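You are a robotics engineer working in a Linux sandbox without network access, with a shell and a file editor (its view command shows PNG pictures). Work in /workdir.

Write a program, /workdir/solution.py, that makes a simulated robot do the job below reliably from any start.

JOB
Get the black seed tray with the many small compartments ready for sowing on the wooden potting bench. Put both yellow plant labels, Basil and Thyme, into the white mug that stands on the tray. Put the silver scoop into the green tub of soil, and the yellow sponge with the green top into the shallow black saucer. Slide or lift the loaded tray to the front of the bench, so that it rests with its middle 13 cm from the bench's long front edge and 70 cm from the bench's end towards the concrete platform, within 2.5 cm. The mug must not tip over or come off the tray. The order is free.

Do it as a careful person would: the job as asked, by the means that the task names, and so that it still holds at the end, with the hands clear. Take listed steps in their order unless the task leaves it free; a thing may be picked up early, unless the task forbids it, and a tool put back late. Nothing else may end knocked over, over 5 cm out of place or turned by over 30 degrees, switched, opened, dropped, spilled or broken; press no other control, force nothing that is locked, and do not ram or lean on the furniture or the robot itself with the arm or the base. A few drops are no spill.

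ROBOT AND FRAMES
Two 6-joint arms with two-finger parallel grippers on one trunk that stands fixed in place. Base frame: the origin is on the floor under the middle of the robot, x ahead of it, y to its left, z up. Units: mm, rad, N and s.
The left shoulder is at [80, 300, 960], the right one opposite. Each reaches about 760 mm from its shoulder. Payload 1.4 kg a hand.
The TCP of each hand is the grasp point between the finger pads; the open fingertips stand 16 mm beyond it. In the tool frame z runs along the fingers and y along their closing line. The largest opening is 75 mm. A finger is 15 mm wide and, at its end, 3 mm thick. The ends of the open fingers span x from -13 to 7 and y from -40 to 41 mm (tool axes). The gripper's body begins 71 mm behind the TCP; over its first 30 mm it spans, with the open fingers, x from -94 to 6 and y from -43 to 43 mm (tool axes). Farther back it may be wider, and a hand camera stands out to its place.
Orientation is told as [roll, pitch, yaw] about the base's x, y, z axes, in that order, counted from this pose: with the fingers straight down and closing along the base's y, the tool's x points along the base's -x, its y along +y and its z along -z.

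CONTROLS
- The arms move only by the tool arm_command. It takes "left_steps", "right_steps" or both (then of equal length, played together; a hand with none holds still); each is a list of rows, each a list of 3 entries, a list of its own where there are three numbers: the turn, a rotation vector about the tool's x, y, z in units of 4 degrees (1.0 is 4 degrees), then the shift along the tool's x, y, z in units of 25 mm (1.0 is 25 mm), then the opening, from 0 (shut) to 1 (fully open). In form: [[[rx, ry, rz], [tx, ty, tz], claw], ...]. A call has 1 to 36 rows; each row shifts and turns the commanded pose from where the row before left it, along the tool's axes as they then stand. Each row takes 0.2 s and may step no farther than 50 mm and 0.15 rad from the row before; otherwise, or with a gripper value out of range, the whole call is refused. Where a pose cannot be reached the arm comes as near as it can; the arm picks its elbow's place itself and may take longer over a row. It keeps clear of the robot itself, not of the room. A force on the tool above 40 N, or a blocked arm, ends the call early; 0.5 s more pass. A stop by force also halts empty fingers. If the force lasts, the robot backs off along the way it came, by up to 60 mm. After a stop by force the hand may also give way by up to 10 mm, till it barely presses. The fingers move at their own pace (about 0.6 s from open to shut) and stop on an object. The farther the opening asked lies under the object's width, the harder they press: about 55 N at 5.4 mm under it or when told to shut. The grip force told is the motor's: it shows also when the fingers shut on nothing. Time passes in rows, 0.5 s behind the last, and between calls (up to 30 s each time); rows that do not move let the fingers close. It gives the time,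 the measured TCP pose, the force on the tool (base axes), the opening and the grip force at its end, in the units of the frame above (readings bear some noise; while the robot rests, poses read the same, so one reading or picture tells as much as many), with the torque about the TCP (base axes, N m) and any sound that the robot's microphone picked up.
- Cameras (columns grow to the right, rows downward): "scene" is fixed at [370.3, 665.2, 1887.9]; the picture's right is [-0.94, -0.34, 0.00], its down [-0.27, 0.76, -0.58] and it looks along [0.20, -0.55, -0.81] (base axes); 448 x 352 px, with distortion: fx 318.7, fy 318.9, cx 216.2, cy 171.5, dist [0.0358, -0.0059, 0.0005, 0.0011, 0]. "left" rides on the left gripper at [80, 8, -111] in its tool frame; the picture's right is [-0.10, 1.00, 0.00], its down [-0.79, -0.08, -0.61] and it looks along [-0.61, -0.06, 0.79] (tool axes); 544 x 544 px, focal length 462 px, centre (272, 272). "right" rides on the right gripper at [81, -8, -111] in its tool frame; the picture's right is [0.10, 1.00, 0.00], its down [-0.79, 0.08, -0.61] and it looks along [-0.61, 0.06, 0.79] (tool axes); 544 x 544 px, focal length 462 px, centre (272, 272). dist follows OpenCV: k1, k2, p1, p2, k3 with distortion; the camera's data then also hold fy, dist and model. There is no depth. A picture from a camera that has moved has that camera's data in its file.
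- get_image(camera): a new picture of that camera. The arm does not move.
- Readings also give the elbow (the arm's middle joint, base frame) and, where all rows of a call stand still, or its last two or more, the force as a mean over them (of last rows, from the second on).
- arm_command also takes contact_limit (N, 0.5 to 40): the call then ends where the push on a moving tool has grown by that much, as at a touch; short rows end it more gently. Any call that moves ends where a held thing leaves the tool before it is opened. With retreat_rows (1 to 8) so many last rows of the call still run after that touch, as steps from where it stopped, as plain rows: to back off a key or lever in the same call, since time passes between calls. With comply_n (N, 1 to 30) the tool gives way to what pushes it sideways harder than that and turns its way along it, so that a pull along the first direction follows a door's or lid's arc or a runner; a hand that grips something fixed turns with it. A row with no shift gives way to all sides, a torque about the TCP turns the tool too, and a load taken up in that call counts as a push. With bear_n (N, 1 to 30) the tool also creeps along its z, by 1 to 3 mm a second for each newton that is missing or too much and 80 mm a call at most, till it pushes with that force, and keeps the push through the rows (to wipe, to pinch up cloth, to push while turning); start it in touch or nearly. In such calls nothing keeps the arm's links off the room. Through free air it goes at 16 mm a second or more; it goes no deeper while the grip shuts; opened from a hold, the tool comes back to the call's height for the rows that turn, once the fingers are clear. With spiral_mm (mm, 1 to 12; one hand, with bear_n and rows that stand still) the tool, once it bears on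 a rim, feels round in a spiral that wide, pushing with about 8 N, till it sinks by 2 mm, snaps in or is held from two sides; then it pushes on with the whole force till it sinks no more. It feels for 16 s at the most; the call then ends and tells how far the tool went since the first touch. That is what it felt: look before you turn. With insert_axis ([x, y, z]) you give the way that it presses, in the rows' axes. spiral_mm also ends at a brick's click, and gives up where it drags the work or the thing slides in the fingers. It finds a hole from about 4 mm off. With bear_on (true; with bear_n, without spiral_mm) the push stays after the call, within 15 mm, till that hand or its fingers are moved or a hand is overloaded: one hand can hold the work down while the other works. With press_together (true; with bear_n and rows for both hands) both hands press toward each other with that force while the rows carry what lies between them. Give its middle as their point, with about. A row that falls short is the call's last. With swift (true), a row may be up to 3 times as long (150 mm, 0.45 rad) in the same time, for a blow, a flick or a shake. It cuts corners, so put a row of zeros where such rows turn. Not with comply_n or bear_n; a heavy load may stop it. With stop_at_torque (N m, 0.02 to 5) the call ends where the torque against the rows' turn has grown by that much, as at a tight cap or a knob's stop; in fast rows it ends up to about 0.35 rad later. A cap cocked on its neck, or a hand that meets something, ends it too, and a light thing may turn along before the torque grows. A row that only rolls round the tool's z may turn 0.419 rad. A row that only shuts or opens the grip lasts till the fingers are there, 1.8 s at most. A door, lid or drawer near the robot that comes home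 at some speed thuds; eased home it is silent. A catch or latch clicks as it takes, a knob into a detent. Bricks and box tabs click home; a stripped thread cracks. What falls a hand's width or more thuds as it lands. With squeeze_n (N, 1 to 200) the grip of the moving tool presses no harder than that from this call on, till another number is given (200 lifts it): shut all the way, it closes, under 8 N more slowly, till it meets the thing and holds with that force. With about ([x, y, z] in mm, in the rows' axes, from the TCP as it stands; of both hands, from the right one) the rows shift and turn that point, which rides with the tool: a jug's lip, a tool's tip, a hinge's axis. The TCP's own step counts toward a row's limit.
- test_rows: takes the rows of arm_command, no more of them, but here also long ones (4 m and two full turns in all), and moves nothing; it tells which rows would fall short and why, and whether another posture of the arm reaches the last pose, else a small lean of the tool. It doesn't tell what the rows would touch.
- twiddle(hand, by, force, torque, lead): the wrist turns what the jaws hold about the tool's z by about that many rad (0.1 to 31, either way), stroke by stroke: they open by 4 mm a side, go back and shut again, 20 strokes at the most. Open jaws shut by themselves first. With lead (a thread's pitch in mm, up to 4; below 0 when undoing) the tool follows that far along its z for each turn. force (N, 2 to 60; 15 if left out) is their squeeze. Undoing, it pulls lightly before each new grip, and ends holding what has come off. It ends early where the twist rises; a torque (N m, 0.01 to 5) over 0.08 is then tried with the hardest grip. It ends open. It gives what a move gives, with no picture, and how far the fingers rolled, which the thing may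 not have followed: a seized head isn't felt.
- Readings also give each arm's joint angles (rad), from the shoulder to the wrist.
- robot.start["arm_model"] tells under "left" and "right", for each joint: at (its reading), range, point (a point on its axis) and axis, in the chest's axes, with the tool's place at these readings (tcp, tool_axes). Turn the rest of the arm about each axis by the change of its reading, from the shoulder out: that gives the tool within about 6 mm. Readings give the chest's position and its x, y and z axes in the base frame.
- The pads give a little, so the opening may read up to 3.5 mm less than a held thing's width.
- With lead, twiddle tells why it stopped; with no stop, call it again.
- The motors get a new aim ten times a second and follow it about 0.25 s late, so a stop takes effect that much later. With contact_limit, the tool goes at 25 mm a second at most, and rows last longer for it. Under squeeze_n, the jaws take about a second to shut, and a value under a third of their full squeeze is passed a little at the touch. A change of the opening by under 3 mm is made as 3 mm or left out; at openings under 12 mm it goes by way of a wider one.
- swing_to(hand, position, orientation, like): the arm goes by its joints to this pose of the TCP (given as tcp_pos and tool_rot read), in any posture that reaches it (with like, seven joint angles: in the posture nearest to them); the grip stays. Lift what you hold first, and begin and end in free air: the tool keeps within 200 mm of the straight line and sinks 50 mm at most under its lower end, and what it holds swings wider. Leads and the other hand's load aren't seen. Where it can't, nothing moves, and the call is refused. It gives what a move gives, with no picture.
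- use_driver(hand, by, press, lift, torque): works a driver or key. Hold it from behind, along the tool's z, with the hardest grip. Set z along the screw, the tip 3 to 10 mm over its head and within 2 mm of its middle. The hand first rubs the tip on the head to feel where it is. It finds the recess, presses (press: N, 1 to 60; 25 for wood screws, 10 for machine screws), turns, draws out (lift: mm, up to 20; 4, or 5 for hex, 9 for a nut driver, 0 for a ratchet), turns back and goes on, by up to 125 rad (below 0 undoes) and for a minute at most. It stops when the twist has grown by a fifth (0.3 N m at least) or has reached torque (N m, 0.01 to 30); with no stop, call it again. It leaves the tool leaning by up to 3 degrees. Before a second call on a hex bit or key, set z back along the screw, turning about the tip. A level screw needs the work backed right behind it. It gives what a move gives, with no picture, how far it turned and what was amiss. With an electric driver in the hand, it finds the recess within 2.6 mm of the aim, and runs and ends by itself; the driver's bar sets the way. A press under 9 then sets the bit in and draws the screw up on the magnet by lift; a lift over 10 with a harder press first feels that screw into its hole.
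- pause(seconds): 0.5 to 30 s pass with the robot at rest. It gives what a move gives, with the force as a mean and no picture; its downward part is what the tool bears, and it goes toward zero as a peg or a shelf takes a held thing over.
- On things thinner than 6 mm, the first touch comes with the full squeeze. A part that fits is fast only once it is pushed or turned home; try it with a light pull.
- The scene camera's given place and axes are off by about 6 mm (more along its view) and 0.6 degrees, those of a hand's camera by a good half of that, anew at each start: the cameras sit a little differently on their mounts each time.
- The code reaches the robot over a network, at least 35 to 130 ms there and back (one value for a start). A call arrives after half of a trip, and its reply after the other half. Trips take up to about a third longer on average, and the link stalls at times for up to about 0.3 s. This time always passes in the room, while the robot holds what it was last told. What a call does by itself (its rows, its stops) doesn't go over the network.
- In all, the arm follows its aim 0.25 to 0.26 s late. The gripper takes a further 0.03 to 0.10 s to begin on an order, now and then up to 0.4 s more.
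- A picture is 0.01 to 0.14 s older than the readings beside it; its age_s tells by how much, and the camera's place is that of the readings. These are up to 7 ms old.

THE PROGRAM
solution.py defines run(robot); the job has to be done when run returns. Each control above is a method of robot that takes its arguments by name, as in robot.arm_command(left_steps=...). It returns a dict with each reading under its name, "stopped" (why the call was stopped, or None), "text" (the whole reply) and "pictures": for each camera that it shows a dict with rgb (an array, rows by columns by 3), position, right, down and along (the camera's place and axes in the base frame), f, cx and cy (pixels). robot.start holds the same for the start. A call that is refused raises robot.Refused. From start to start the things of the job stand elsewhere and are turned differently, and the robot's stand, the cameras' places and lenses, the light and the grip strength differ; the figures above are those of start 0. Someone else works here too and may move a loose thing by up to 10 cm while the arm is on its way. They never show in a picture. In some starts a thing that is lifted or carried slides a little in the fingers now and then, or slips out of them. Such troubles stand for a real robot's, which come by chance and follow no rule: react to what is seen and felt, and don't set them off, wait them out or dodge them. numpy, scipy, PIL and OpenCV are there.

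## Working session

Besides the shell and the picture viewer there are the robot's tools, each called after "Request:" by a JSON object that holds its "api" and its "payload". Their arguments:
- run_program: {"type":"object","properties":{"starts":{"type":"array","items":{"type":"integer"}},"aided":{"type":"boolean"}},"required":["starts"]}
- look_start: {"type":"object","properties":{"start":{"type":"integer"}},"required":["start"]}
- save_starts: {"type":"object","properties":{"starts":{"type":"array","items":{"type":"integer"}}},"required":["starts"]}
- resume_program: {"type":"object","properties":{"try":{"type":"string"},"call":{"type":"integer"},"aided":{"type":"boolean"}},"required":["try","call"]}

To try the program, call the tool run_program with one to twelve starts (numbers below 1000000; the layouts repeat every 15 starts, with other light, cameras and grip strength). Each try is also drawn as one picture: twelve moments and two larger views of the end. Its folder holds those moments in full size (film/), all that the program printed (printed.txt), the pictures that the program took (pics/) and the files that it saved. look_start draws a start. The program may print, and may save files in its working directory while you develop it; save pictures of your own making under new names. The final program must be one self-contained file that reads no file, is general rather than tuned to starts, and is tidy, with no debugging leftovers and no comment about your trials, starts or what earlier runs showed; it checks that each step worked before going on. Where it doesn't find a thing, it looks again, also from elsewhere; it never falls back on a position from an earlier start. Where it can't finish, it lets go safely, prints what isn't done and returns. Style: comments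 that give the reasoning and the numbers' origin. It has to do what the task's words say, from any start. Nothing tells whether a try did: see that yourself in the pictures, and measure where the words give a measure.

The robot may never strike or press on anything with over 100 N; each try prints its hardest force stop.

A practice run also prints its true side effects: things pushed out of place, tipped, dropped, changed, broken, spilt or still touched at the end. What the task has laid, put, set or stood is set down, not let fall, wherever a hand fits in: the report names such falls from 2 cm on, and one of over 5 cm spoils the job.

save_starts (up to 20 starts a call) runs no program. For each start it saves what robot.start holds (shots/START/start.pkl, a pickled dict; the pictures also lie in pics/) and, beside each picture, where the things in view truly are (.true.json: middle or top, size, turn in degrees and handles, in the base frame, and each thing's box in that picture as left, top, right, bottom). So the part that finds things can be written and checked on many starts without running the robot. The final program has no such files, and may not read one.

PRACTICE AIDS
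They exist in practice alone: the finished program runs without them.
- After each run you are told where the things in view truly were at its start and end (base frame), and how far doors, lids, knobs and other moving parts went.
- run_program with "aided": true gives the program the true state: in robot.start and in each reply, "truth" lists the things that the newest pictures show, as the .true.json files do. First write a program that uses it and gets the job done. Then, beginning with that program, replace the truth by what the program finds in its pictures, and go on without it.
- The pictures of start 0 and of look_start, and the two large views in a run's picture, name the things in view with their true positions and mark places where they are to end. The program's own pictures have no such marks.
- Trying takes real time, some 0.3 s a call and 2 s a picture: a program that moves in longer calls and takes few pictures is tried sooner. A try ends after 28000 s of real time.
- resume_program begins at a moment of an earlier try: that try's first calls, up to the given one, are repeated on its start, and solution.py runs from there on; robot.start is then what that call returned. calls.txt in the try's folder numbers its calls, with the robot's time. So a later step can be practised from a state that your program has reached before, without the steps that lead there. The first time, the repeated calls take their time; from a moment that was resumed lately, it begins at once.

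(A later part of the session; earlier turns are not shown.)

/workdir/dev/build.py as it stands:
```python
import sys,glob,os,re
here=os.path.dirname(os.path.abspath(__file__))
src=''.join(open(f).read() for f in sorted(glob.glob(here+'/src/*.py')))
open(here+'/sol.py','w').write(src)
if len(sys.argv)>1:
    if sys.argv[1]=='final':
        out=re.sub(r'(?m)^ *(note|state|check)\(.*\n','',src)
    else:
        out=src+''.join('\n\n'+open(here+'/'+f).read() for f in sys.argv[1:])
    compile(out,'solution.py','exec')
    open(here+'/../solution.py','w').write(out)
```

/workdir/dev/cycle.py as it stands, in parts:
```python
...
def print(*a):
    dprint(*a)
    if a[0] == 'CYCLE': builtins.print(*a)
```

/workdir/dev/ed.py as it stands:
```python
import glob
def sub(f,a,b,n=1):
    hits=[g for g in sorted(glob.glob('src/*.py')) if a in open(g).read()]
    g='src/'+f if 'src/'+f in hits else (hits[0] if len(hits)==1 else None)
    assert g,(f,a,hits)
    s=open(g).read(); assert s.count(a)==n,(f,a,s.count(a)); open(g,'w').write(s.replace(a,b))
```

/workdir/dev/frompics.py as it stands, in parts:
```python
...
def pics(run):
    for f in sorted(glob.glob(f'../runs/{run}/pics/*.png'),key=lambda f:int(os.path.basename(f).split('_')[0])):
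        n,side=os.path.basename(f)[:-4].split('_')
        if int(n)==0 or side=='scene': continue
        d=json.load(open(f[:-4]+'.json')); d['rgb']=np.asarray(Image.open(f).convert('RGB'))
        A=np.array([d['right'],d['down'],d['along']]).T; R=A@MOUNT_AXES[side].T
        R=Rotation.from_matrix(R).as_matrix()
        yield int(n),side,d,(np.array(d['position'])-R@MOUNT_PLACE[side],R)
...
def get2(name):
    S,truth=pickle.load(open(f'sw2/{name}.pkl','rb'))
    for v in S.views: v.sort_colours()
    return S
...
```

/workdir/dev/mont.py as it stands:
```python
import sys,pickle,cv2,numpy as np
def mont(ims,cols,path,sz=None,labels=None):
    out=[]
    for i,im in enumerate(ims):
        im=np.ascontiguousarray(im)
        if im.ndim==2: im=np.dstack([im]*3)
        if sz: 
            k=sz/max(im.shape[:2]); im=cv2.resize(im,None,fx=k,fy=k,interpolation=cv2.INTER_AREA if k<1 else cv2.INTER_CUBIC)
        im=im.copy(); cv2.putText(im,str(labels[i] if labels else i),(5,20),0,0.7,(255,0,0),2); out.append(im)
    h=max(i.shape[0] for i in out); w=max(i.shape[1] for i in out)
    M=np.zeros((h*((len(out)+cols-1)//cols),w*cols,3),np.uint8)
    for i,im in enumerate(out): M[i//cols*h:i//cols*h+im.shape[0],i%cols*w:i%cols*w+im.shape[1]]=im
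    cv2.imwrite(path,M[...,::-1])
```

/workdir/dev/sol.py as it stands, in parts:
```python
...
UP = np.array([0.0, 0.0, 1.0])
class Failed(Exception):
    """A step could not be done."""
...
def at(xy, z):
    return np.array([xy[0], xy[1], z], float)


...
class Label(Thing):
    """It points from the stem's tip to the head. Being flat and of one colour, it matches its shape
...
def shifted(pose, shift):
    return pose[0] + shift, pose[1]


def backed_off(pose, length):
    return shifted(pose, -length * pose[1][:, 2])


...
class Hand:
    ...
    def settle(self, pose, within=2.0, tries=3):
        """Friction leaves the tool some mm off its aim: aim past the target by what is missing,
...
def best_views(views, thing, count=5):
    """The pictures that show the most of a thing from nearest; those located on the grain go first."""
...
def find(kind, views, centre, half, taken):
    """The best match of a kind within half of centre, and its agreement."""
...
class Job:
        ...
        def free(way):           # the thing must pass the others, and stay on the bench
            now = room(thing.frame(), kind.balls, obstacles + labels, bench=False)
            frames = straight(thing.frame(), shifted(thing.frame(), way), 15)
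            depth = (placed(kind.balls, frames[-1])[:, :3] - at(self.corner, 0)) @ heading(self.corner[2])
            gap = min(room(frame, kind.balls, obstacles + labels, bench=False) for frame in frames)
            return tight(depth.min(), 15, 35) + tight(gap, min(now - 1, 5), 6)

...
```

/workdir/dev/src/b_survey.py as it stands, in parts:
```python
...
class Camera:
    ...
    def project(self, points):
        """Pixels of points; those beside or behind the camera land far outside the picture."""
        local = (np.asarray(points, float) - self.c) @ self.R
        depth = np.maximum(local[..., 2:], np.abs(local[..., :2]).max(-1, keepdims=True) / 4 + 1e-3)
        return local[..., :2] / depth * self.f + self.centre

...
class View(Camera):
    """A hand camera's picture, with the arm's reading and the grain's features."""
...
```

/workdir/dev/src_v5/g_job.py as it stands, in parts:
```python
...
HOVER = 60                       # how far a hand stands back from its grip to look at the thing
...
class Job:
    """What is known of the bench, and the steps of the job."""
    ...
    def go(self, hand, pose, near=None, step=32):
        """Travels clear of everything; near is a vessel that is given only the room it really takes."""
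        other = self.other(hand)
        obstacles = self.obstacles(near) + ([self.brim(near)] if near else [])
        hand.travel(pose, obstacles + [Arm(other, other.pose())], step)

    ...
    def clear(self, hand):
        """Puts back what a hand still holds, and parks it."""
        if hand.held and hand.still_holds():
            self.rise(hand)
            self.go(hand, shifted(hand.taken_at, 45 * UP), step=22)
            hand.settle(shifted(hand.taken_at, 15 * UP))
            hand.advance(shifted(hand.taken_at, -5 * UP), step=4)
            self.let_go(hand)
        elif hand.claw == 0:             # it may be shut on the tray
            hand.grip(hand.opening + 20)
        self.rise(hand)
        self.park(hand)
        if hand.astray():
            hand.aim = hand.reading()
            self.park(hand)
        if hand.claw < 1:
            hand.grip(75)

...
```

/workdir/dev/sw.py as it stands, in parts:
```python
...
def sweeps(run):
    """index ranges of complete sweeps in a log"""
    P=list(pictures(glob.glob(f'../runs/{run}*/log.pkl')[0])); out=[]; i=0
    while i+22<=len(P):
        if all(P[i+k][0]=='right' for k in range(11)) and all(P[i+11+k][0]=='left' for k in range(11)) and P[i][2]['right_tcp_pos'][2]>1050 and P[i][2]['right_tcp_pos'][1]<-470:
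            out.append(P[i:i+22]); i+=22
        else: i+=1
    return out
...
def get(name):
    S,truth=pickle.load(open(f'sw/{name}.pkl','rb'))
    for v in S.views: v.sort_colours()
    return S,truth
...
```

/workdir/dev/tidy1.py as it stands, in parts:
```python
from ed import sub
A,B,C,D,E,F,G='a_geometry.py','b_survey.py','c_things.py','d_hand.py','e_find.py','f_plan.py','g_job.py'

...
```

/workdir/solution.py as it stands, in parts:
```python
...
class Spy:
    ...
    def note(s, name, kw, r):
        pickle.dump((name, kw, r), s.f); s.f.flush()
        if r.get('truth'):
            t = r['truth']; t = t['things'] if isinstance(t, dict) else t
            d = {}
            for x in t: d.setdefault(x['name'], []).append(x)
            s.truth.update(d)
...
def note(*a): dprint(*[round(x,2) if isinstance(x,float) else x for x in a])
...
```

View /workdir/dev/a.png

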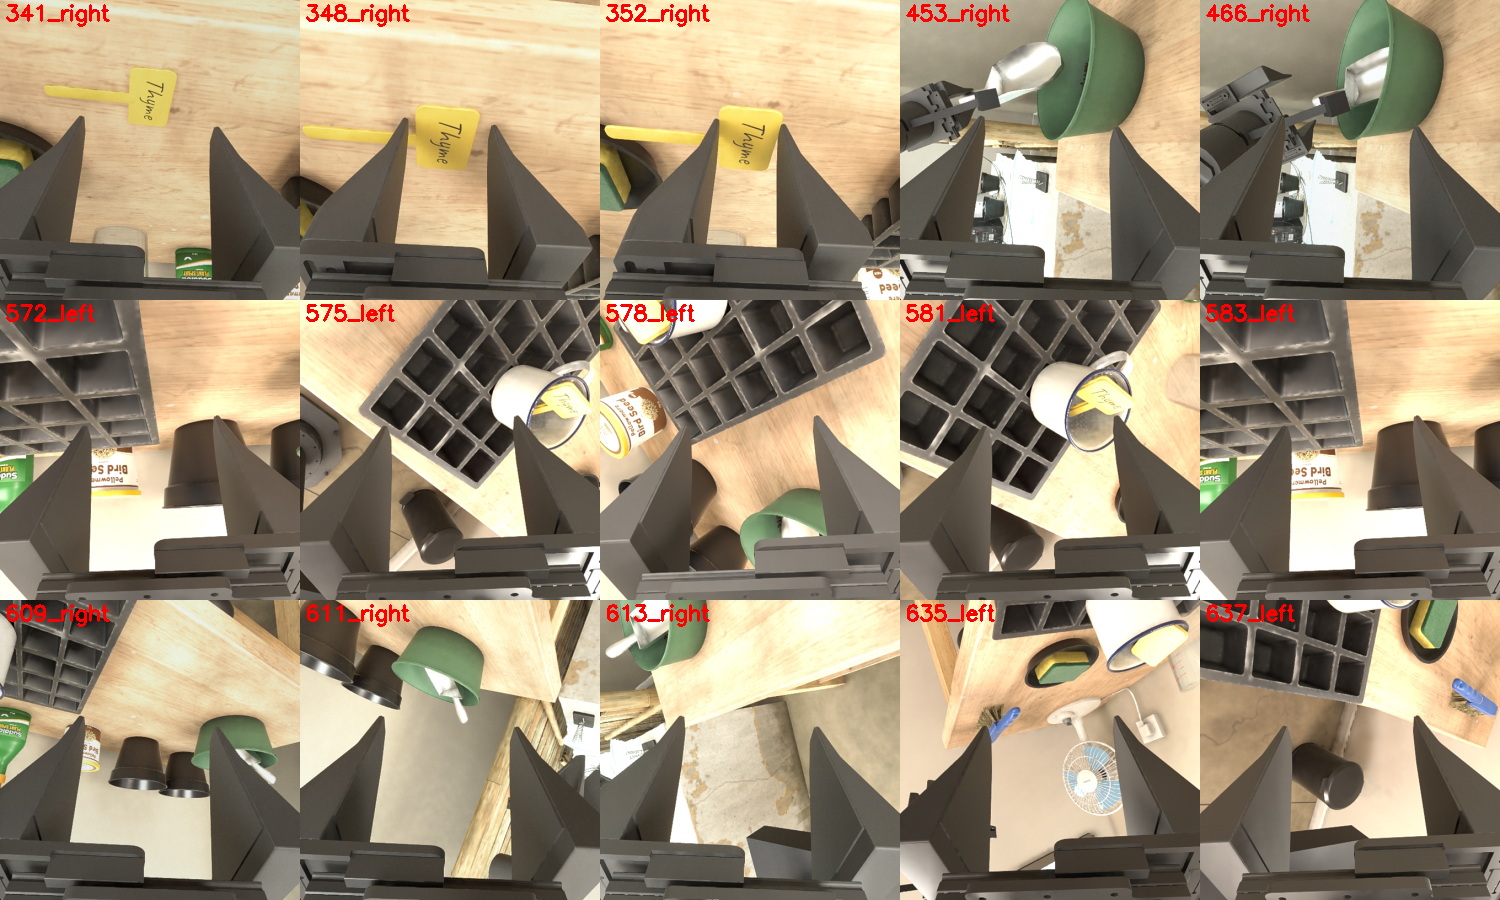

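```bash
cd /workdir/dev; export OMP_NUM_THREADS=1; python3 - <<'E'
from frompics import *
from mont import mont
S=None
for n,P in enumerate(sweeps('019_start53')):
    t=[x[3] for x in P if x[3]]; t=t[3]; t=t['things'] if isinstance(t,dict) else t
    print(n,[(x['centre'],x['tilt']) for x in t if 'label' in x['name']])
ims=[];lab=[]
for name,p in (('017_start31_2',(744,7,950)),('017_start34_1',(592,-66,894)),('019_start55_2',(547,186,931)),('026_start79_1',None)):
    if p: S,T=get(name)
    else:
        S=get2(name); p=at(find(Mug,S.views,np.array([620,50,0.]),150,[])[0].xy,1010); print(p)
    p=np.array(p,float); th=Label((*p[:2],0),p[2])
    for v in best_views(S.views,th,5):
        u=v.project(p).astype(int).clip(0,543); im=cv2.copyMakeBorder(v.rgb,150,150,150,150,0)[u[1]:u[1]+300,u[0]:u[0]+300]; ims.append(im); lab.append(name[9:11])
mont(ims,5,'b.png',280,lab)
E
```

```text
0 [([509.0, -170.0, 883.0], 2), ([520.0, -230.0, 881.0], 0)]
1 [([509.0, -170.0, 883.0], 2), ([520.0, -230.0, 881.0], 0)]
2 [([638.0, 42.0, 1011.0], 0), ([520.0, -230.0, 881.0], 0)]
3 [([638.0, 42.0, 1011.0], 0), ([520.0, -230.0, 881.0], 0)]
4 [([638.0, 42.0, 1011.0], 0), ([520.0, -230.0, 881.0], 0)]
5 [([644.0, 45.0, 1011.0], 1), ([620.0, 37.0, 1012.0], 1)]
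6 [([644.0, 45.0, 1011.0], 1), ([620.0, 37.0, 1012.0], 1)]
7 [([644.0, 45.0, 1011.0], 1), ([620.0, 37.0, 1012.0], 1)]
8 [([585.0, -113.0, 1011.0], 2), ([561.0, -123.0, 1012.0], 1)]
[ 580.    37.4 1010. ]
```

View /workdir/dev/b.png

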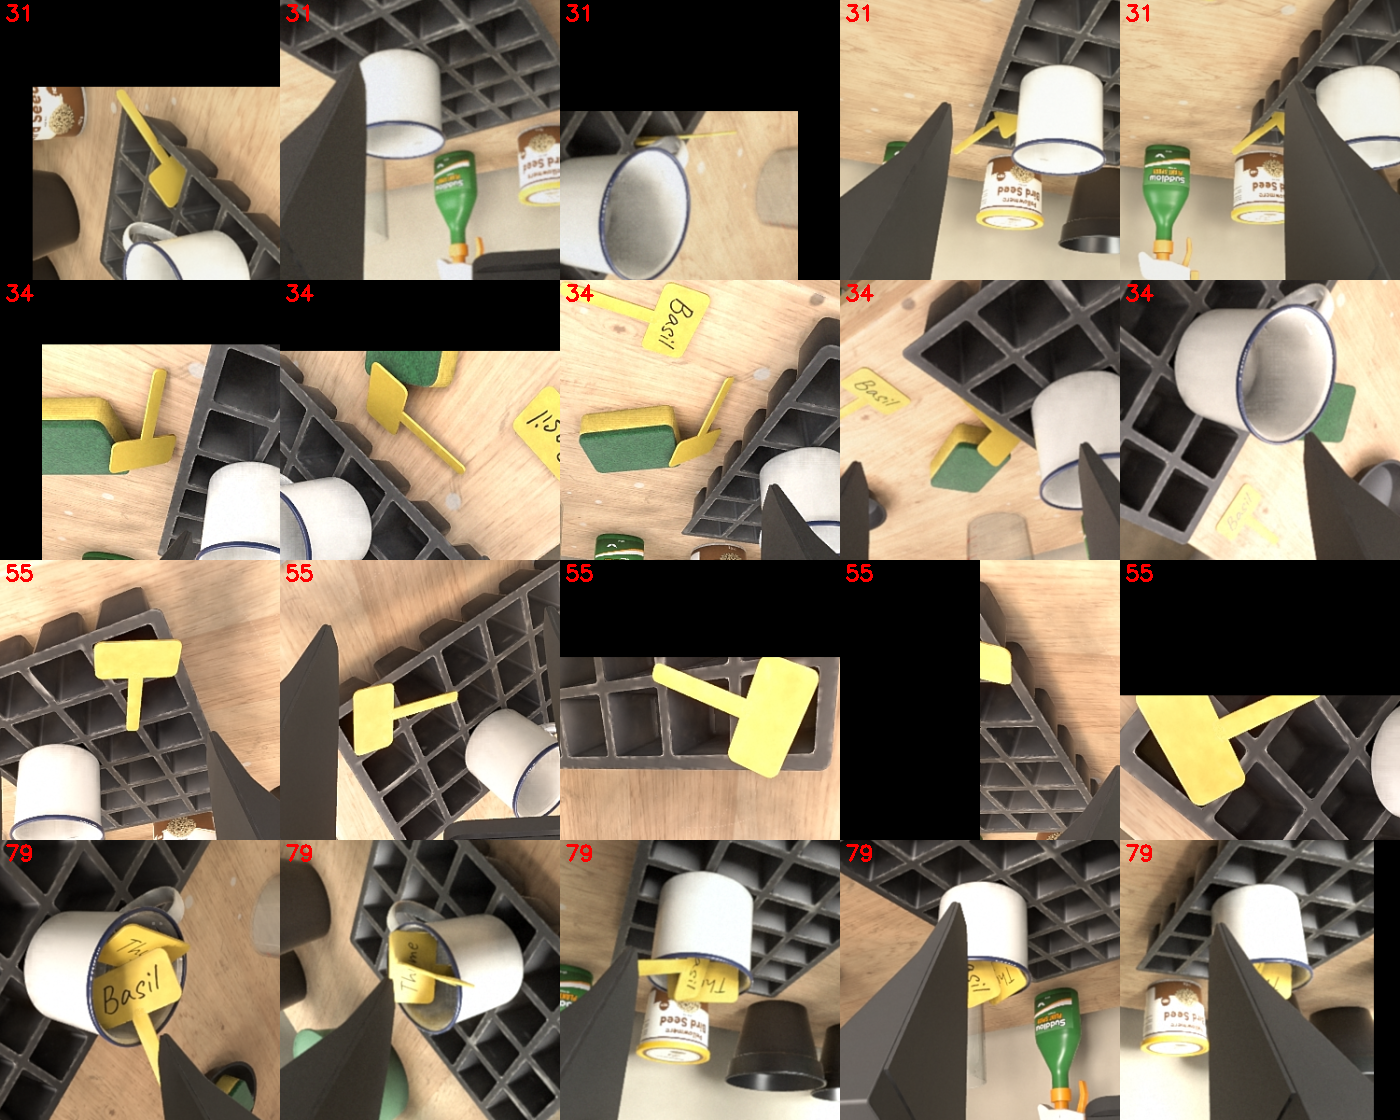

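```bash
cd /workdir/dev; python3 - <<'E'
from ed import sub
sub('g_job.py','''            self.go(hand, shifted(hand.taken_at, 45 * UP), step=22)
            hand.settle(shifted(hand.taken_at, 15 * UP))
''','''            self.go(hand, backed_off(hand.taken_at, HOVER), step=22)
            hand.settle(shifted(hand.taken_at, 15 * UP))
''')
E
cat > back.py <<'E'
# practice only: each kind's first carry is given up, so that it is put back
GIVE_UP = {Sponge: 1, Label: 1, Scoop: 1}
_seen3 = Job.seen_again
def _seen4(self, hand, kind, *a):
    for h in self.hands:
        if h.held and GIVE_UP[h.held.kind]:
            GIVE_UP[h.held.kind] -= 1; raise Failed('given up on purpose')
    return _seen3(self, hand, kind, *a)
Job.seen_again = _seen4
E
python3 build.py dbg.py back.py
```

```text
(no output)
```

Request:
{"api": "run_program", "payload": {"starts": [73,81,83], "aided": true}}

```text
start 73: the program ran to its end; ended at 1145 s after 502 calls; force stops 0; side effects: none; picture: runs/028_start73/film.png
truly, at the start (base frame, mm): plant label middle [510.0, -120.0, 883.0], turned 0.0 degrees; enamel mug middle [576.0, 90.0, 970.0], turned 0.0 degrees; plant label middle [494.0, -144.0, 881.0], turned -110.0 degrees; soil scoop middle [491.0, 409.0, 901.0], turned -88.0 degrees; green soil tub middle [664.0, 456.0, 926.0], turned -75.0 degrees; sponge middle [641.0, -93.0, 896.0]; black pot saucer middle [630.0, -300.0, 892.0], turned 0.0 degrees; seed tray middle [581.0, 135.0, 905.0], turned 6.0 degrees; potting bench top top [760.0, -80.0, 880.0], turned -90.0 degrees; hand brush middle [540.0, -500.0, 919.0], turned -88.0 degrees; left potting bench drawer middle [680.0, 243.0, 741.0], slid to 0.0 (shut 0.0, open 385.0); right potting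 bench drawer middle [680.0, -402.0, 741.0], slid to -0.0 (shut 0.0, open 385.0)
truly, at the end (base frame, mm): plant label middle [567.0, -71.0, 976.0], turned -140.0 degrees; enamel mug middle [583.0, -74.0, 970.0], turned 1.0 degrees; plant label middle [563.0, -76.0, 991.0], turned -24.0 degrees; soil scoop middle [671.0, 424.0, 951.0], turned -75.0 degrees; green soil tub middle [664.0, 456.0, 926.0], turned -75.0 degrees; sponge middle [634.0, -300.0, 900.0]; black pot saucer middle [630.0, -300.0, 892.0], turned 0.0 degrees; seed tray middle [588.0, -28.0, 905.0], turned 6.0 degrees; potting bench top top [760.0, -80.0, 880.0], turned -90.0 degrees; hand brush middle [540.0, -500.0, 919.0], turned -88.0 degrees
truly, parts that move: left potting bench drawer slides from 0 (shut) to 385 (open) mm: 0 at the start, 0 to 0 on the way, 0 at the end; right potting bench drawer slides from 0 (shut) to 385 (open) mm: -0 at the start, -0 to -0 on the way, -0 at the end; desk fan speed dial turns from 0 (shut) to 120 (open) degrees: 0 at the start, 0 to 0 on the way, 0 at the end; desk fan vanes turns from 0 (shut) to 180 (open) degrees: 0 at the start, 0 to 0 on the way, 0 at the end; small spray bottle trigger turns from 0 (shut) to 20 (open) degrees: -0 at the start, -0 to -0 on the way, -0 at the end
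Looking again, as given up on purpose.
Looking again, as given up on purpose.
Looking again, as given up on purpose.
The job is done.

start 81: the program ran to its end; ended at 1067 s after 482 calls; force stops 0; side effects: none; picture: runs/028_start81/film.png
truly, at the start (base frame, mm): plant label middle [510.0, -270.0, 883.0], turned 0.0 degrees; enamel mug middle [580.0, -66.0, 970.0], turned 0.0 degrees; plant label middle [476.0, -294.0, 881.0], turned -2.0 degrees; soil scoop middle [495.0, 290.0, 901.0], turned 90.0 degrees; green soil tub middle [676.0, 412.0, 926.0], turned -1.0 degrees; sponge middle [693.0, -233.0, 896.0]; black pot saucer middle [630.0, -450.0, 892.0], turned 0.0 degrees; seed tray middle [585.0, -21.0, 905.0], turned 6.0 degrees; potting bench top top [760.0, -230.0, 880.0], turned -90.0 degrees; hand brush middle [540.0, -650.0, 919.0], turned -88.0 degrees; left potting bench drawer middle [680.0, 93.0, 741.0], slid to 0.0 (shut 0.0, open 385.0); right potting bench drawer middle [680.0, -552.0, 741.0], slid to -0.0 (shut 0.0, open 385.0)
truly, at the end (base frame, mm): plant label middle [587.0, -221.0, 980.0], turned 103.0 degrees; enamel mug middle [581.0, -223.0, 970.0], turned 1.0 degrees; plant label middle [563.0, -215.0, 983.0], turned -52.0 degrees; soil scoop middle [656.0, 434.0, 952.0], turned 115.0 degrees; green soil tub middle [676.0, 412.0, 926.0], turned -1.0 degrees; sponge middle [631.0, -448.0, 900.0]; black pot saucer middle [630.0, -450.0, 892.0], turned 0.0 degrees; seed tray middle [585.0, -176.0, 905.0], turned 7.0 degrees; potting bench top top [760.0, -230.0, 880.0], turned -90.0 degrees; hand brush middle [540.0, -650.0, 919.0], turned -88.0 degrees
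truly, parts that move: left potting bench drawer slides from 0 (shut) to 385 (open) mm: 0 at the start, 0 to 0 on the way, 0 at the end; right potting bench drawer slides from 0 (shut) to 385 (open) mm: -0 at the start, -0 to -0 on the way, -0 at the end; small spray bottle trigger turns from 0 (shut) to 20 (open) degrees: -0 at the start, -0 to -0 on the way, -0 at the end; desk fan vanes turns from 0 (shut) to 180 (open) degrees: 0 at the start, 0 to 0 on the way, 0 at the end
Looking again, as given up on purpose.
Looking again, as given up on purpose.
Looking again, as given up on purpose.
The job is done.

start 83: the program ran to its end; ended at 1225 s after 550 calls; force stops 0; side effects: none; picture: runs/028_start83/film.png
truly, at the start (base frame, mm): plant label middle [509.0, -170.0, 883.0], turned -2.0 degrees; enamel mug middle [645.0, 35.0, 970.0], turned 0.0 degrees; plant label middle [520.0, -230.0, 881.0], turned 0.0 degrees; soil scoop middle [495.0, 390.0, 901.0], turned 90.0 degrees; green soil tub middle [650.0, 410.0, 926.0], turned 0.0 degrees; sponge middle [650.0, -200.0, 896.0]; black pot saucer middle [630.0, -350.0, 892.0], turned 0.0 degrees; seed tray middle [650.0, 80.0, 905.0], turned 6.0 degrees; potting bench top top [760.0, -130.0, 880.0], turned -90.0 degrees; hand brush middle [540.0, -550.0, 919.0], turned -88.0 degrees; left potting bench drawer middle [680.0, 193.0, 741.0], slid to 0.0 (shut 0.0, open 385.0); right potting bench drawer middle [680.0, -452.0, 741.0], slid to -0.0 (shut 0.0, open 385.0)
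truly, at the end (base frame, mm): enamel mug middle [584.0, -122.0, 970.0], turned 2.0 degrees; plant label middle [566.0, -119.0, 977.0], turned -119.0 degrees; soil scoop middle [639.0, 443.0, 952.0], turned 100.0 degrees; green soil tub middle [650.0, 410.0, 926.0], turned 0.0 degrees; sponge middle [630.0, -348.0, 900.0]; black pot saucer middle [630.0, -350.0, 892.0], turned 0.0 degrees; seed tray middle [587.0, -76.0, 905.0], turned 8.0 degrees; potting bench top top [760.0, -130.0, 880.0], turned -90.0 degrees; hand brush middle [540.0, -550.0, 919.0], turned -88.0 degrees
truly, parts that move: left potting bench drawer slides from 0 (shut) to 385 (open) mm: 0 at the start, 0 to 0 on the way, 0 at the end; right potting bench drawer slides from 0 (shut) to 385 (open) mm: -0 at the start, -0 to -0 on the way, -0 at the end; desk fan vanes turns from 0 (shut) to 180 (open) degrees: 0 at the start, 0 to 0 on the way, 0 at the end; small spray bottle trigger turns from 0 (shut) to 20 (open) degrees: -0 at the start, -0 to -0 on the way, -0 at the end; desk fan speed dial turns from 0 (shut) to 120 (open) degrees: 0 at the start, 0 to 0 on the way, 0 at the end
Looking again, as given up on purpose.
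Looking again, as the right arm was stopped: stopped in row 9 (right hand): the held thing left the tool; the commanded pose is now the measured one.
Looking again, as given up on purpose.
Looking again, as given up on purpose.
The job is done.
```

```bash
cd /workdir/dev; grep -n "backed_off(hand.taken_at, HOVER)" src/g_job.py; grep -n "washed-out wood" src/b_survey.py; python3 build.py final; md5sum ../solution.py; wc -l ../solution.py; grep -c "note(\|dprint\|pickle" ../solution.py; rm -rf src_v6; cp -r src src_v6
```

```text
82:            self.go(hand, backed_off(hand.taken_at, HOVER), step=22)
138:        silver *= 1 - ramp(g, 248, 254) * ramp(b, 248, 236)      # washed-out wood still lacks some blue
b1cefcbe310c2d9ebeba12c592e100a9  ../solution.py
1876 ../solution.py
0
```

Request:
{"api": "run_program", "payload": {"starts": [85,86,87,88,89,90]}}

```text
start 85: the program ran to its end; ended at 662 s after 320 calls; force stops 0; side effects: none; picture: runs/029_start85/film.png
truly, at the start (base frame, mm): plant label middle [509.0, -120.0, 883.0], turned -2.0 degrees; enamel mug middle [645.0, 85.0, 970.0], turned 0.0 degrees; plant label middle [520.0, -180.0, 881.0], turned 0.0 degrees; soil scoop middle [495.0, 440.0, 901.0], turned 90.0 degrees; green soil tub middle [650.0, 460.0, 926.0], turned 0.0 degrees; sponge middle [650.0, -150.0, 896.0]; black pot saucer middle [630.0, -300.0, 892.0], turned 0.0 degrees; seed tray middle [650.0, 130.0, 905.0], turned 6.0 degrees; potting bench top top [760.0, -80.0, 880.0], turned -90.0 degrees; hand brush middle [540.0, -500.0, 919.0], turned -88.0 degrees; left potting bench drawer middle [680.0, 243.0, 741.0], slid to 0.0 (shut 0.0, open 385.0); right potting bench drawer middle [680.0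, -402.0, 741.0], slid to -0.0 (shut 0.0, open 385.0)
truly, at the end (base frame, mm): enamel mug middle [581.0, -77.0, 970.0], turned 2.0 degrees; plant label middle [562.0, -77.0, 977.0], turned -111.0 degrees; soil scoop middle [642.0, 494.0, 952.0], turned 103.0 degrees; green soil tub middle [650.0, 460.0, 926.0], turned 0.0 degrees; sponge middle [636.0, -297.0, 900.0]; black pot saucer middle [630.0, -300.0, 892.0], turned 0.0 degrees; seed tray middle [585.0, -30.0, 905.0], turned 8.0 degrees; potting bench top top [760.0, -80.0, 880.0], turned -90.0 degrees; hand brush middle [540.0, -500.0, 919.0], turned -88.0 degrees
truly, parts that move: left potting bench drawer slides from 0 (shut) to 385 (open) mm: 0 at the start, 0 to 0 on the way, 0 at the end; right potting bench drawer slides from 0 (shut) to 385 (open) mm: -0 at the start, -0 to -0 on the way, -0 at the end; desk fan speed dial turns from 0 (shut) to 120 (open) degrees: 0 at the start, 0 to 0 on the way, 0 at the end; desk fan vanes turns from 0 (shut) to 180 (open) degrees: 0 at the start, 0 to 0 on the way, 0 at the end; small spray bottle trigger turns from 0 (shut) to 20 (open) degrees: -0 at the start, -0 to -0 on the way, -0 at the end
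Looking again, as the tray did not arrive.
The job is done.

start 86: the program ran to its end; ended at 515 s after 248 calls; force stops 0; side effects: none; picture: runs/029_start86/film.png
truly, at the start (base frame, mm): plant label middle [510.0, -170.0, 884.0], turned 0.0 degrees; enamel mug middle [595.0, 43.0, 970.0], turned 0.0 degrees; plant label middle [519.0, -202.0, 881.0], turned 6.0 degrees; soil scoop middle [490.0, 443.0, 901.0], turned 86.0 degrees; green soil tub middle [678.0, 423.0, 926.0], turned -179.0 degrees; sponge middle [693.0, -132.0, 896.0]; black pot saucer middle [630.0, -350.0, 892.0], turned 0.0 degrees; seed tray middle [600.0, 88.0, 905.0], turned 6.0 degrees; potting bench top top [760.0, -130.0, 880.0], turned -90.0 degrees; hand brush middle [540.0, -550.0, 919.0], turned -88.0 degrees; left potting bench drawer middle [680.0, 193.0, 741.0], slid to 0.0 (shut 0.0, open 385.0); right potting bench drawer middle [680.0, -452.0, 741.0], slid to -0.0 (shut 0.0, open 385.0)
truly, at the end (base frame, mm): enamel mug middle [582.0, -123.0, 970.0], turned -1.0 degrees; soil scoop middle [671.0, 461.0, 953.0], turned 104.0 degrees; green soil tub middle [678.0, 423.0, 926.0], turned -179.0 degrees; sponge middle [627.0, -350.0, 900.0]; black pot saucer middle [630.0, -351.0, 892.0], turned 0.0 degrees; seed tray middle [587.0, -74.0, 905.0], turned 6.0 degrees; potting bench top top [760.0, -130.0, 880.0], turned -90.0 degrees; hand brush middle [540.0, -550.0, 919.0], turned -88.0 degrees
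truly, parts that move: left potting bench drawer slides from 0 (shut) to 385 (open) mm: 0 at the start, 0 to 0 on the way, 0 at the end; right potting bench drawer slides from 0 (shut) to 385 (open) mm: -0 at the start, -0 to -0 on the way, -0 at the end; desk fan vanes turns from 0 (shut) to 180 (open) degrees: 0 at the start, 0 to 0 on the way, 0 at the end; desk fan speed dial turns from 0 (shut) to 120 (open) degrees: 0 at the start, 0 to 0 on the way, 0 at the end; small spray bottle trigger turns from 0 (shut) to 20 (open) degrees: -0 at the start, -0 to -0 on the way, -0 at the end
The job is done.

start 87: the program ran to its end; ended at 533 s after 253 calls; force stops 0; side effects: none; picture: runs/029_start87/film.png
truly, at the start (base frame, mm): plant label middle [510.0, -170.0, 883.0], turned 0.0 degrees; enamel mug middle [645.0, 35.0, 970.0], turned 0.0 degrees; plant label middle [552.0, -164.0, 881.0], turned 145.0 degrees; soil scoop middle [496.0, 390.0, 901.0], turned 90.0 degrees; green soil tub middle [658.0, 458.0, 926.0], turned 79.0 degrees; sponge middle [676.0, -192.0, 896.0]; black pot saucer middle [630.0, -350.0, 892.0], turned 0.0 degrees; seed tray middle [650.0, 80.0, 905.0], turned 6.0 degrees; potting bench top top [760.0, -130.0, 880.0], turned -90.0 degrees; hand brush middle [540.0, -550.0, 919.0], turned -88.0 degrees; left potting bench drawer middle [680.0, 193.0, 741.0], slid to 0.0 (shut 0.0, open 385.0); right potting bench drawer middle [680.0, -452.0, 741.0], slid to -0.0 (shut 0.0, open 385.0)
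truly, at the end (base frame, mm): plant label middle [568.0, -126.0, 976.0], turned -121.0 degrees; enamel mug middle [585.0, -130.0, 970.0], turned -1.0 degrees; plant label middle [565.0, -136.0, 982.0], turned -77.0 degrees; soil scoop middle [649.0, 493.0, 952.0], turned 100.0 degrees; green soil tub middle [658.0, 458.0, 926.0], turned 80.0 degrees; sponge middle [631.0, -348.0, 900.0]; black pot saucer middle [630.0, -350.0, 892.0], turned 0.0 degrees; seed tray middle [590.0, -79.0, 905.0], turned 6.0 degrees; hand brush middle [540.0, -550.0, 919.0], turned -88.0 degrees
truly, parts that move: left potting bench drawer slides from 0 (shut) to 385 (open) mm: 0 at the start, 0 to 0 on the way, 0 at the end; right potting bench drawer slides from 0 (shut) to 385 (open) mm: -0 at the start, -0 to -0 on the way, -0 at the end; desk fan speed dial turns from 0 (shut) to 120 (open) degrees: 0 at the start, 0 to 0 on the way, 0 at the end; desk fan vanes turns from 0 (shut) to 180 (open) degrees: 0 at the start, 0 to 0 on the way, 0 at the end; small spray bottle trigger turns from 0 (shut) to 20 (open) degrees: -0 at the start, -0 to -0 on the way, -0 at the end
The job is done.

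start 88: the program ran to its end; ended at 583 s after 271 calls; force stops 0; side effects: none; picture: runs/029_start88/film.png
truly, at the start (base frame, mm): plant label middle [510.0, -120.0, 883.0], turned 0.0 degrees; enamel mug middle [576.0, 90.0, 970.0], turned 0.0 degrees; plant label middle [494.0, -144.0, 881.0], turned -110.0 degrees; soil scoop middle [491.0, 409.0, 901.0], turned -88.0 degrees; green soil tub middle [664.0, 456.0, 926.0], turned -75.0 degrees; sponge middle [641.0, -93.0, 896.0]; black pot saucer middle [630.0, -300.0, 892.0], turned 0.0 degrees; seed tray middle [581.0, 135.0, 905.0], turned 6.0 degrees; potting bench top top [760.0, -80.0, 880.0], turned -90.0 degrees; hand brush middle [540.0, -500.0, 919.0], turned -88.0 degrees; left potting bench drawer middle [680.0, 243.0, 741.0], slid to 0.0 (shut 0.0, open 385.0); right potting bench drawer middle [680.0, -402.0, 741.0], slid to -0.0 (shut 0.0, open 385.0)
truly, at the end (base frame, mm): plant label middle [562.0, -70.0, 976.0], turned -105.0 degrees; enamel mug middle [581.0, -71.0, 970.0], turned 0.0 degrees; plant label middle [563.0, -83.0, 984.0], turned -38.0 degrees; soil scoop middle [674.0, 420.0, 953.0], turned -76.0 degrees; green soil tub middle [664.0, 456.0, 926.0], turned -75.0 degrees; sponge middle [636.0, -301.0, 900.0]; black pot saucer middle [630.0, -300.0, 892.0], turned 0.0 degrees; seed tray middle [585.0, -26.0, 905.0], turned 6.0 degrees; potting bench top top [760.0, -80.0, 880.0], turned -90.0 degrees; hand brush middle [540.0, -500.0, 919.0], turned -88.0 degrees
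truly, parts that move: left potting bench drawer slides from 0 (shut) to 385 (open) mm: 0 at the start, 0 to 0 on the way, 0 at the end; right potting bench drawer slides from 0 (shut) to 385 (open) mm: -0 at the start, -0 to -0 on the way, -0 at the end; desk fan speed dial turns from 0 (shut) to 120 (open) degrees: 0 at the start, 0 to 0 on the way, 0 at the end; desk fan vanes turns from 0 (shut) to 180 (open) degrees: 0 at the start, 0 to 0 on the way, 0 at the end; small spray bottle trigger turns from 0 (shut) to 20 (open) degrees: -0 at the start, -0 to -0 on the way, -0 at the end
The job is done.

start 89: the program ran to its end; ended at 541 s after 256 calls; force stops 0; side effects: none; picture: runs/029_start89/film.png
truly, at the start (base frame, mm): plant label middle [510.0, -220.0, 882.0], turned -1.0 degrees; enamel mug middle [582.0, -12.0, 970.0], turned 0.0 degrees; plant label middle [531.0, -256.0, 881.0], turned 151.0 degrees; soil scoop middle [500.0, 341.0, 901.0], turned 90.0 degrees; green soil tub middle [663.0, 351.0, 926.0], turned 167.0 degrees; sponge middle [665.0, -195.0, 896.0]; black pot saucer middle [669.0, -416.0, 892.0], turned 176.0 degrees; seed tray middle [587.0, 33.0, 905.0], turned 6.0 degrees; potting bench top top [760.0, -180.0, 880.0], turned -90.0 degrees; left potting bench drawer middle [680.0, 143.0, 741.0], slid to 0.0 (shut 0.0, open 385.0); hand brush middle [540.0, -600.0, 919.0], turned -88.0 degrees; right potting bench drawer middle [680.0, -502.0, 741.0], slid to -0.0 (shut 0.0, open 385.0)
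truly, at the end (base frame, mm): plant label middle [564.0, -172.0, 976.0], turned -110.0 degrees; enamel mug middle [583.0, -173.0, 970.0], turned 0.0 degrees; plant label middle [565.0, -181.0, 982.0], turned -62.0 degrees; soil scoop middle [658.0, 388.0, 953.0], turned 103.0 degrees; green soil tub middle [663.0, 351.0, 926.0], turned 167.0 degrees; sponge middle [667.0, -417.0, 900.0]; black pot saucer middle [669.0, -416.0, 892.0], turned 176.0 degrees; seed tray middle [587.0, -127.0, 905.0], turned 6.0 degrees; potting bench top top [760.0, -180.0, 880.0], turned -90.0 degrees; hand brush middle [540.0, -600.0, 919.0], turned -88.0 degrees
truly, parts that move: left potting bench drawer slides from 0 (shut) to 385 (open) mm: 0 at the start, 0 to 0 on the way, 0 at the end; right potting bench drawer slides from 0 (shut) to 385 (open) mm: -0 at the start, -0 to -0 on the way, -0 at the end; small spray bottle trigger turns from 0 (shut) to 20 (open) degrees: -0 at the start, -0 to -0 on the way, -0 at the end
The job is done.

start 90: the program ran to its end; ended at 671 s after 306 calls; force stops 0; side effects: none; picture: runs/029_start90/film.png
truly, at the start (base frame, mm): plant label middle [510.0, -170.0, 883.0], turned 0.0 degrees; enamel mug middle [601.0, 26.0, 970.0], turned 0.0 degrees; plant label middle [495.0, -239.0, 881.0], turned 7.0 degrees; soil scoop middle [495.0, 390.0, 901.0], turned 90.0 degrees; green soil tub middle [683.0, 428.0, 926.0], turned -93.0 degrees; sponge middle [623.0, -177.0, 896.0]; black pot saucer middle [658.0, -400.0, 892.0], turned -89.0 degrees; seed tray middle [606.0, 71.0, 905.0], turned 6.0 degrees; potting bench top top [760.0, -130.0, 880.0], turned -90.0 degrees; left potting bench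 drawer middle [680.0, 193.0, 741.0], slid to 0.0 (shut 0.0, open 385.0); right potting bench drawer middle [680.0, -452.0, 741.0], slid to -0.0 (shut 0.0, open 385.0)
truly, at the end (base frame, mm): plant label middle [557.0, -129.0, 976.0], turned 163.0 degrees; enamel mug middle [570.0, -131.0, 970.0], turned 9.0 degrees; plant label middle [553.0, -120.0, 981.0], turned -57.0 degrees; soil scoop middle [676.0, 459.0, 951.0], turned 103.0 degrees; green soil tub middle [683.0, 428.0, 926.0], turned -93.0 degrees; sponge middle [658.0, -401.0, 900.0]; black pot saucer middle [655.0, -399.0, 892.0], turned -89.0 degrees; seed tray middle [578.0, -79.0, 905.0], turned 8.0 degrees; hand brush middle [540.0, -550.0, 919.0], turned -88.0 degrees
truly, parts that move: left potting bench drawer slides from 0 (shut) to 385 (open) mm: 0 at the start, 0 to 0 on the way, 0 at the end; right potting bench drawer slides from 0 (shut) to 385 (open) mm: -0 at the start, -0 to -0 on the way, -0 at the end; desk fan speed dial turns from 0 (shut) to 120 (open) degrees: 0 at the start, 0 to 0 on the way, 0 at the end; desk fan vanes turns from 0 (shut) to 180 (open) degrees: 0 at the start, 0 to 0 on the way, 0 at the end; small spray bottle trigger turns from 0 (shut) to 20 (open) degrees: -0 at the start, -0 to -0 on the way, -0 at the end
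Looking again, as the right arm was stopped: stopped in row 32 (right hand): the held thing left the tool; the commanded pose is now the measured one.
The job is done.
```

```bash
cd /workdir/dev; cat > mugs.py <<'E'
# the last pictures of a run that look down into the mug; arguments: run:x:y ...
from frompics import *
from mont import mont
ims=[];lab=[]
for a in sys.argv[1:]:
    run,x,y=a.split(':'); p=np.array([float(x)-16,float(y),1000]); got=[]
    for n,side,d,reading in list(pics(run))[-30:]:
        v=View(d,side,reading,75.0); u=v.project(p); ray=p-v.c
        if (u>40).all() and (u<504).all() and v.free[int(u[1]),int(u[0])]:
            got.append((ray[2]/np.linalg.norm(ray),n,v,u.astype(int),np.linalg.norm(ray)))
    got=sorted(got,key=lambda g:g[0])[:5]
    for _,n,v,u,dist in got:
        h=int(462*75/dist); im=cv2.copyMakeBorder(v.rgb,h,h,h,h,0)[u[1]:u[1]+2*h,u[0]:u[0]+2*h]; ims.append(im); lab.append(run.split('start')[1]+' '+str(n))
    for _ in range(5-len(got)): ims.append(np.zeros((10,10,3),np.uint8)); lab.append('')
mont(ims,5,'b.png',260,lab)
E
python3 mugs.py 029_start85:581:-77 029_start86:582:-123
```

```text
(no output)
```

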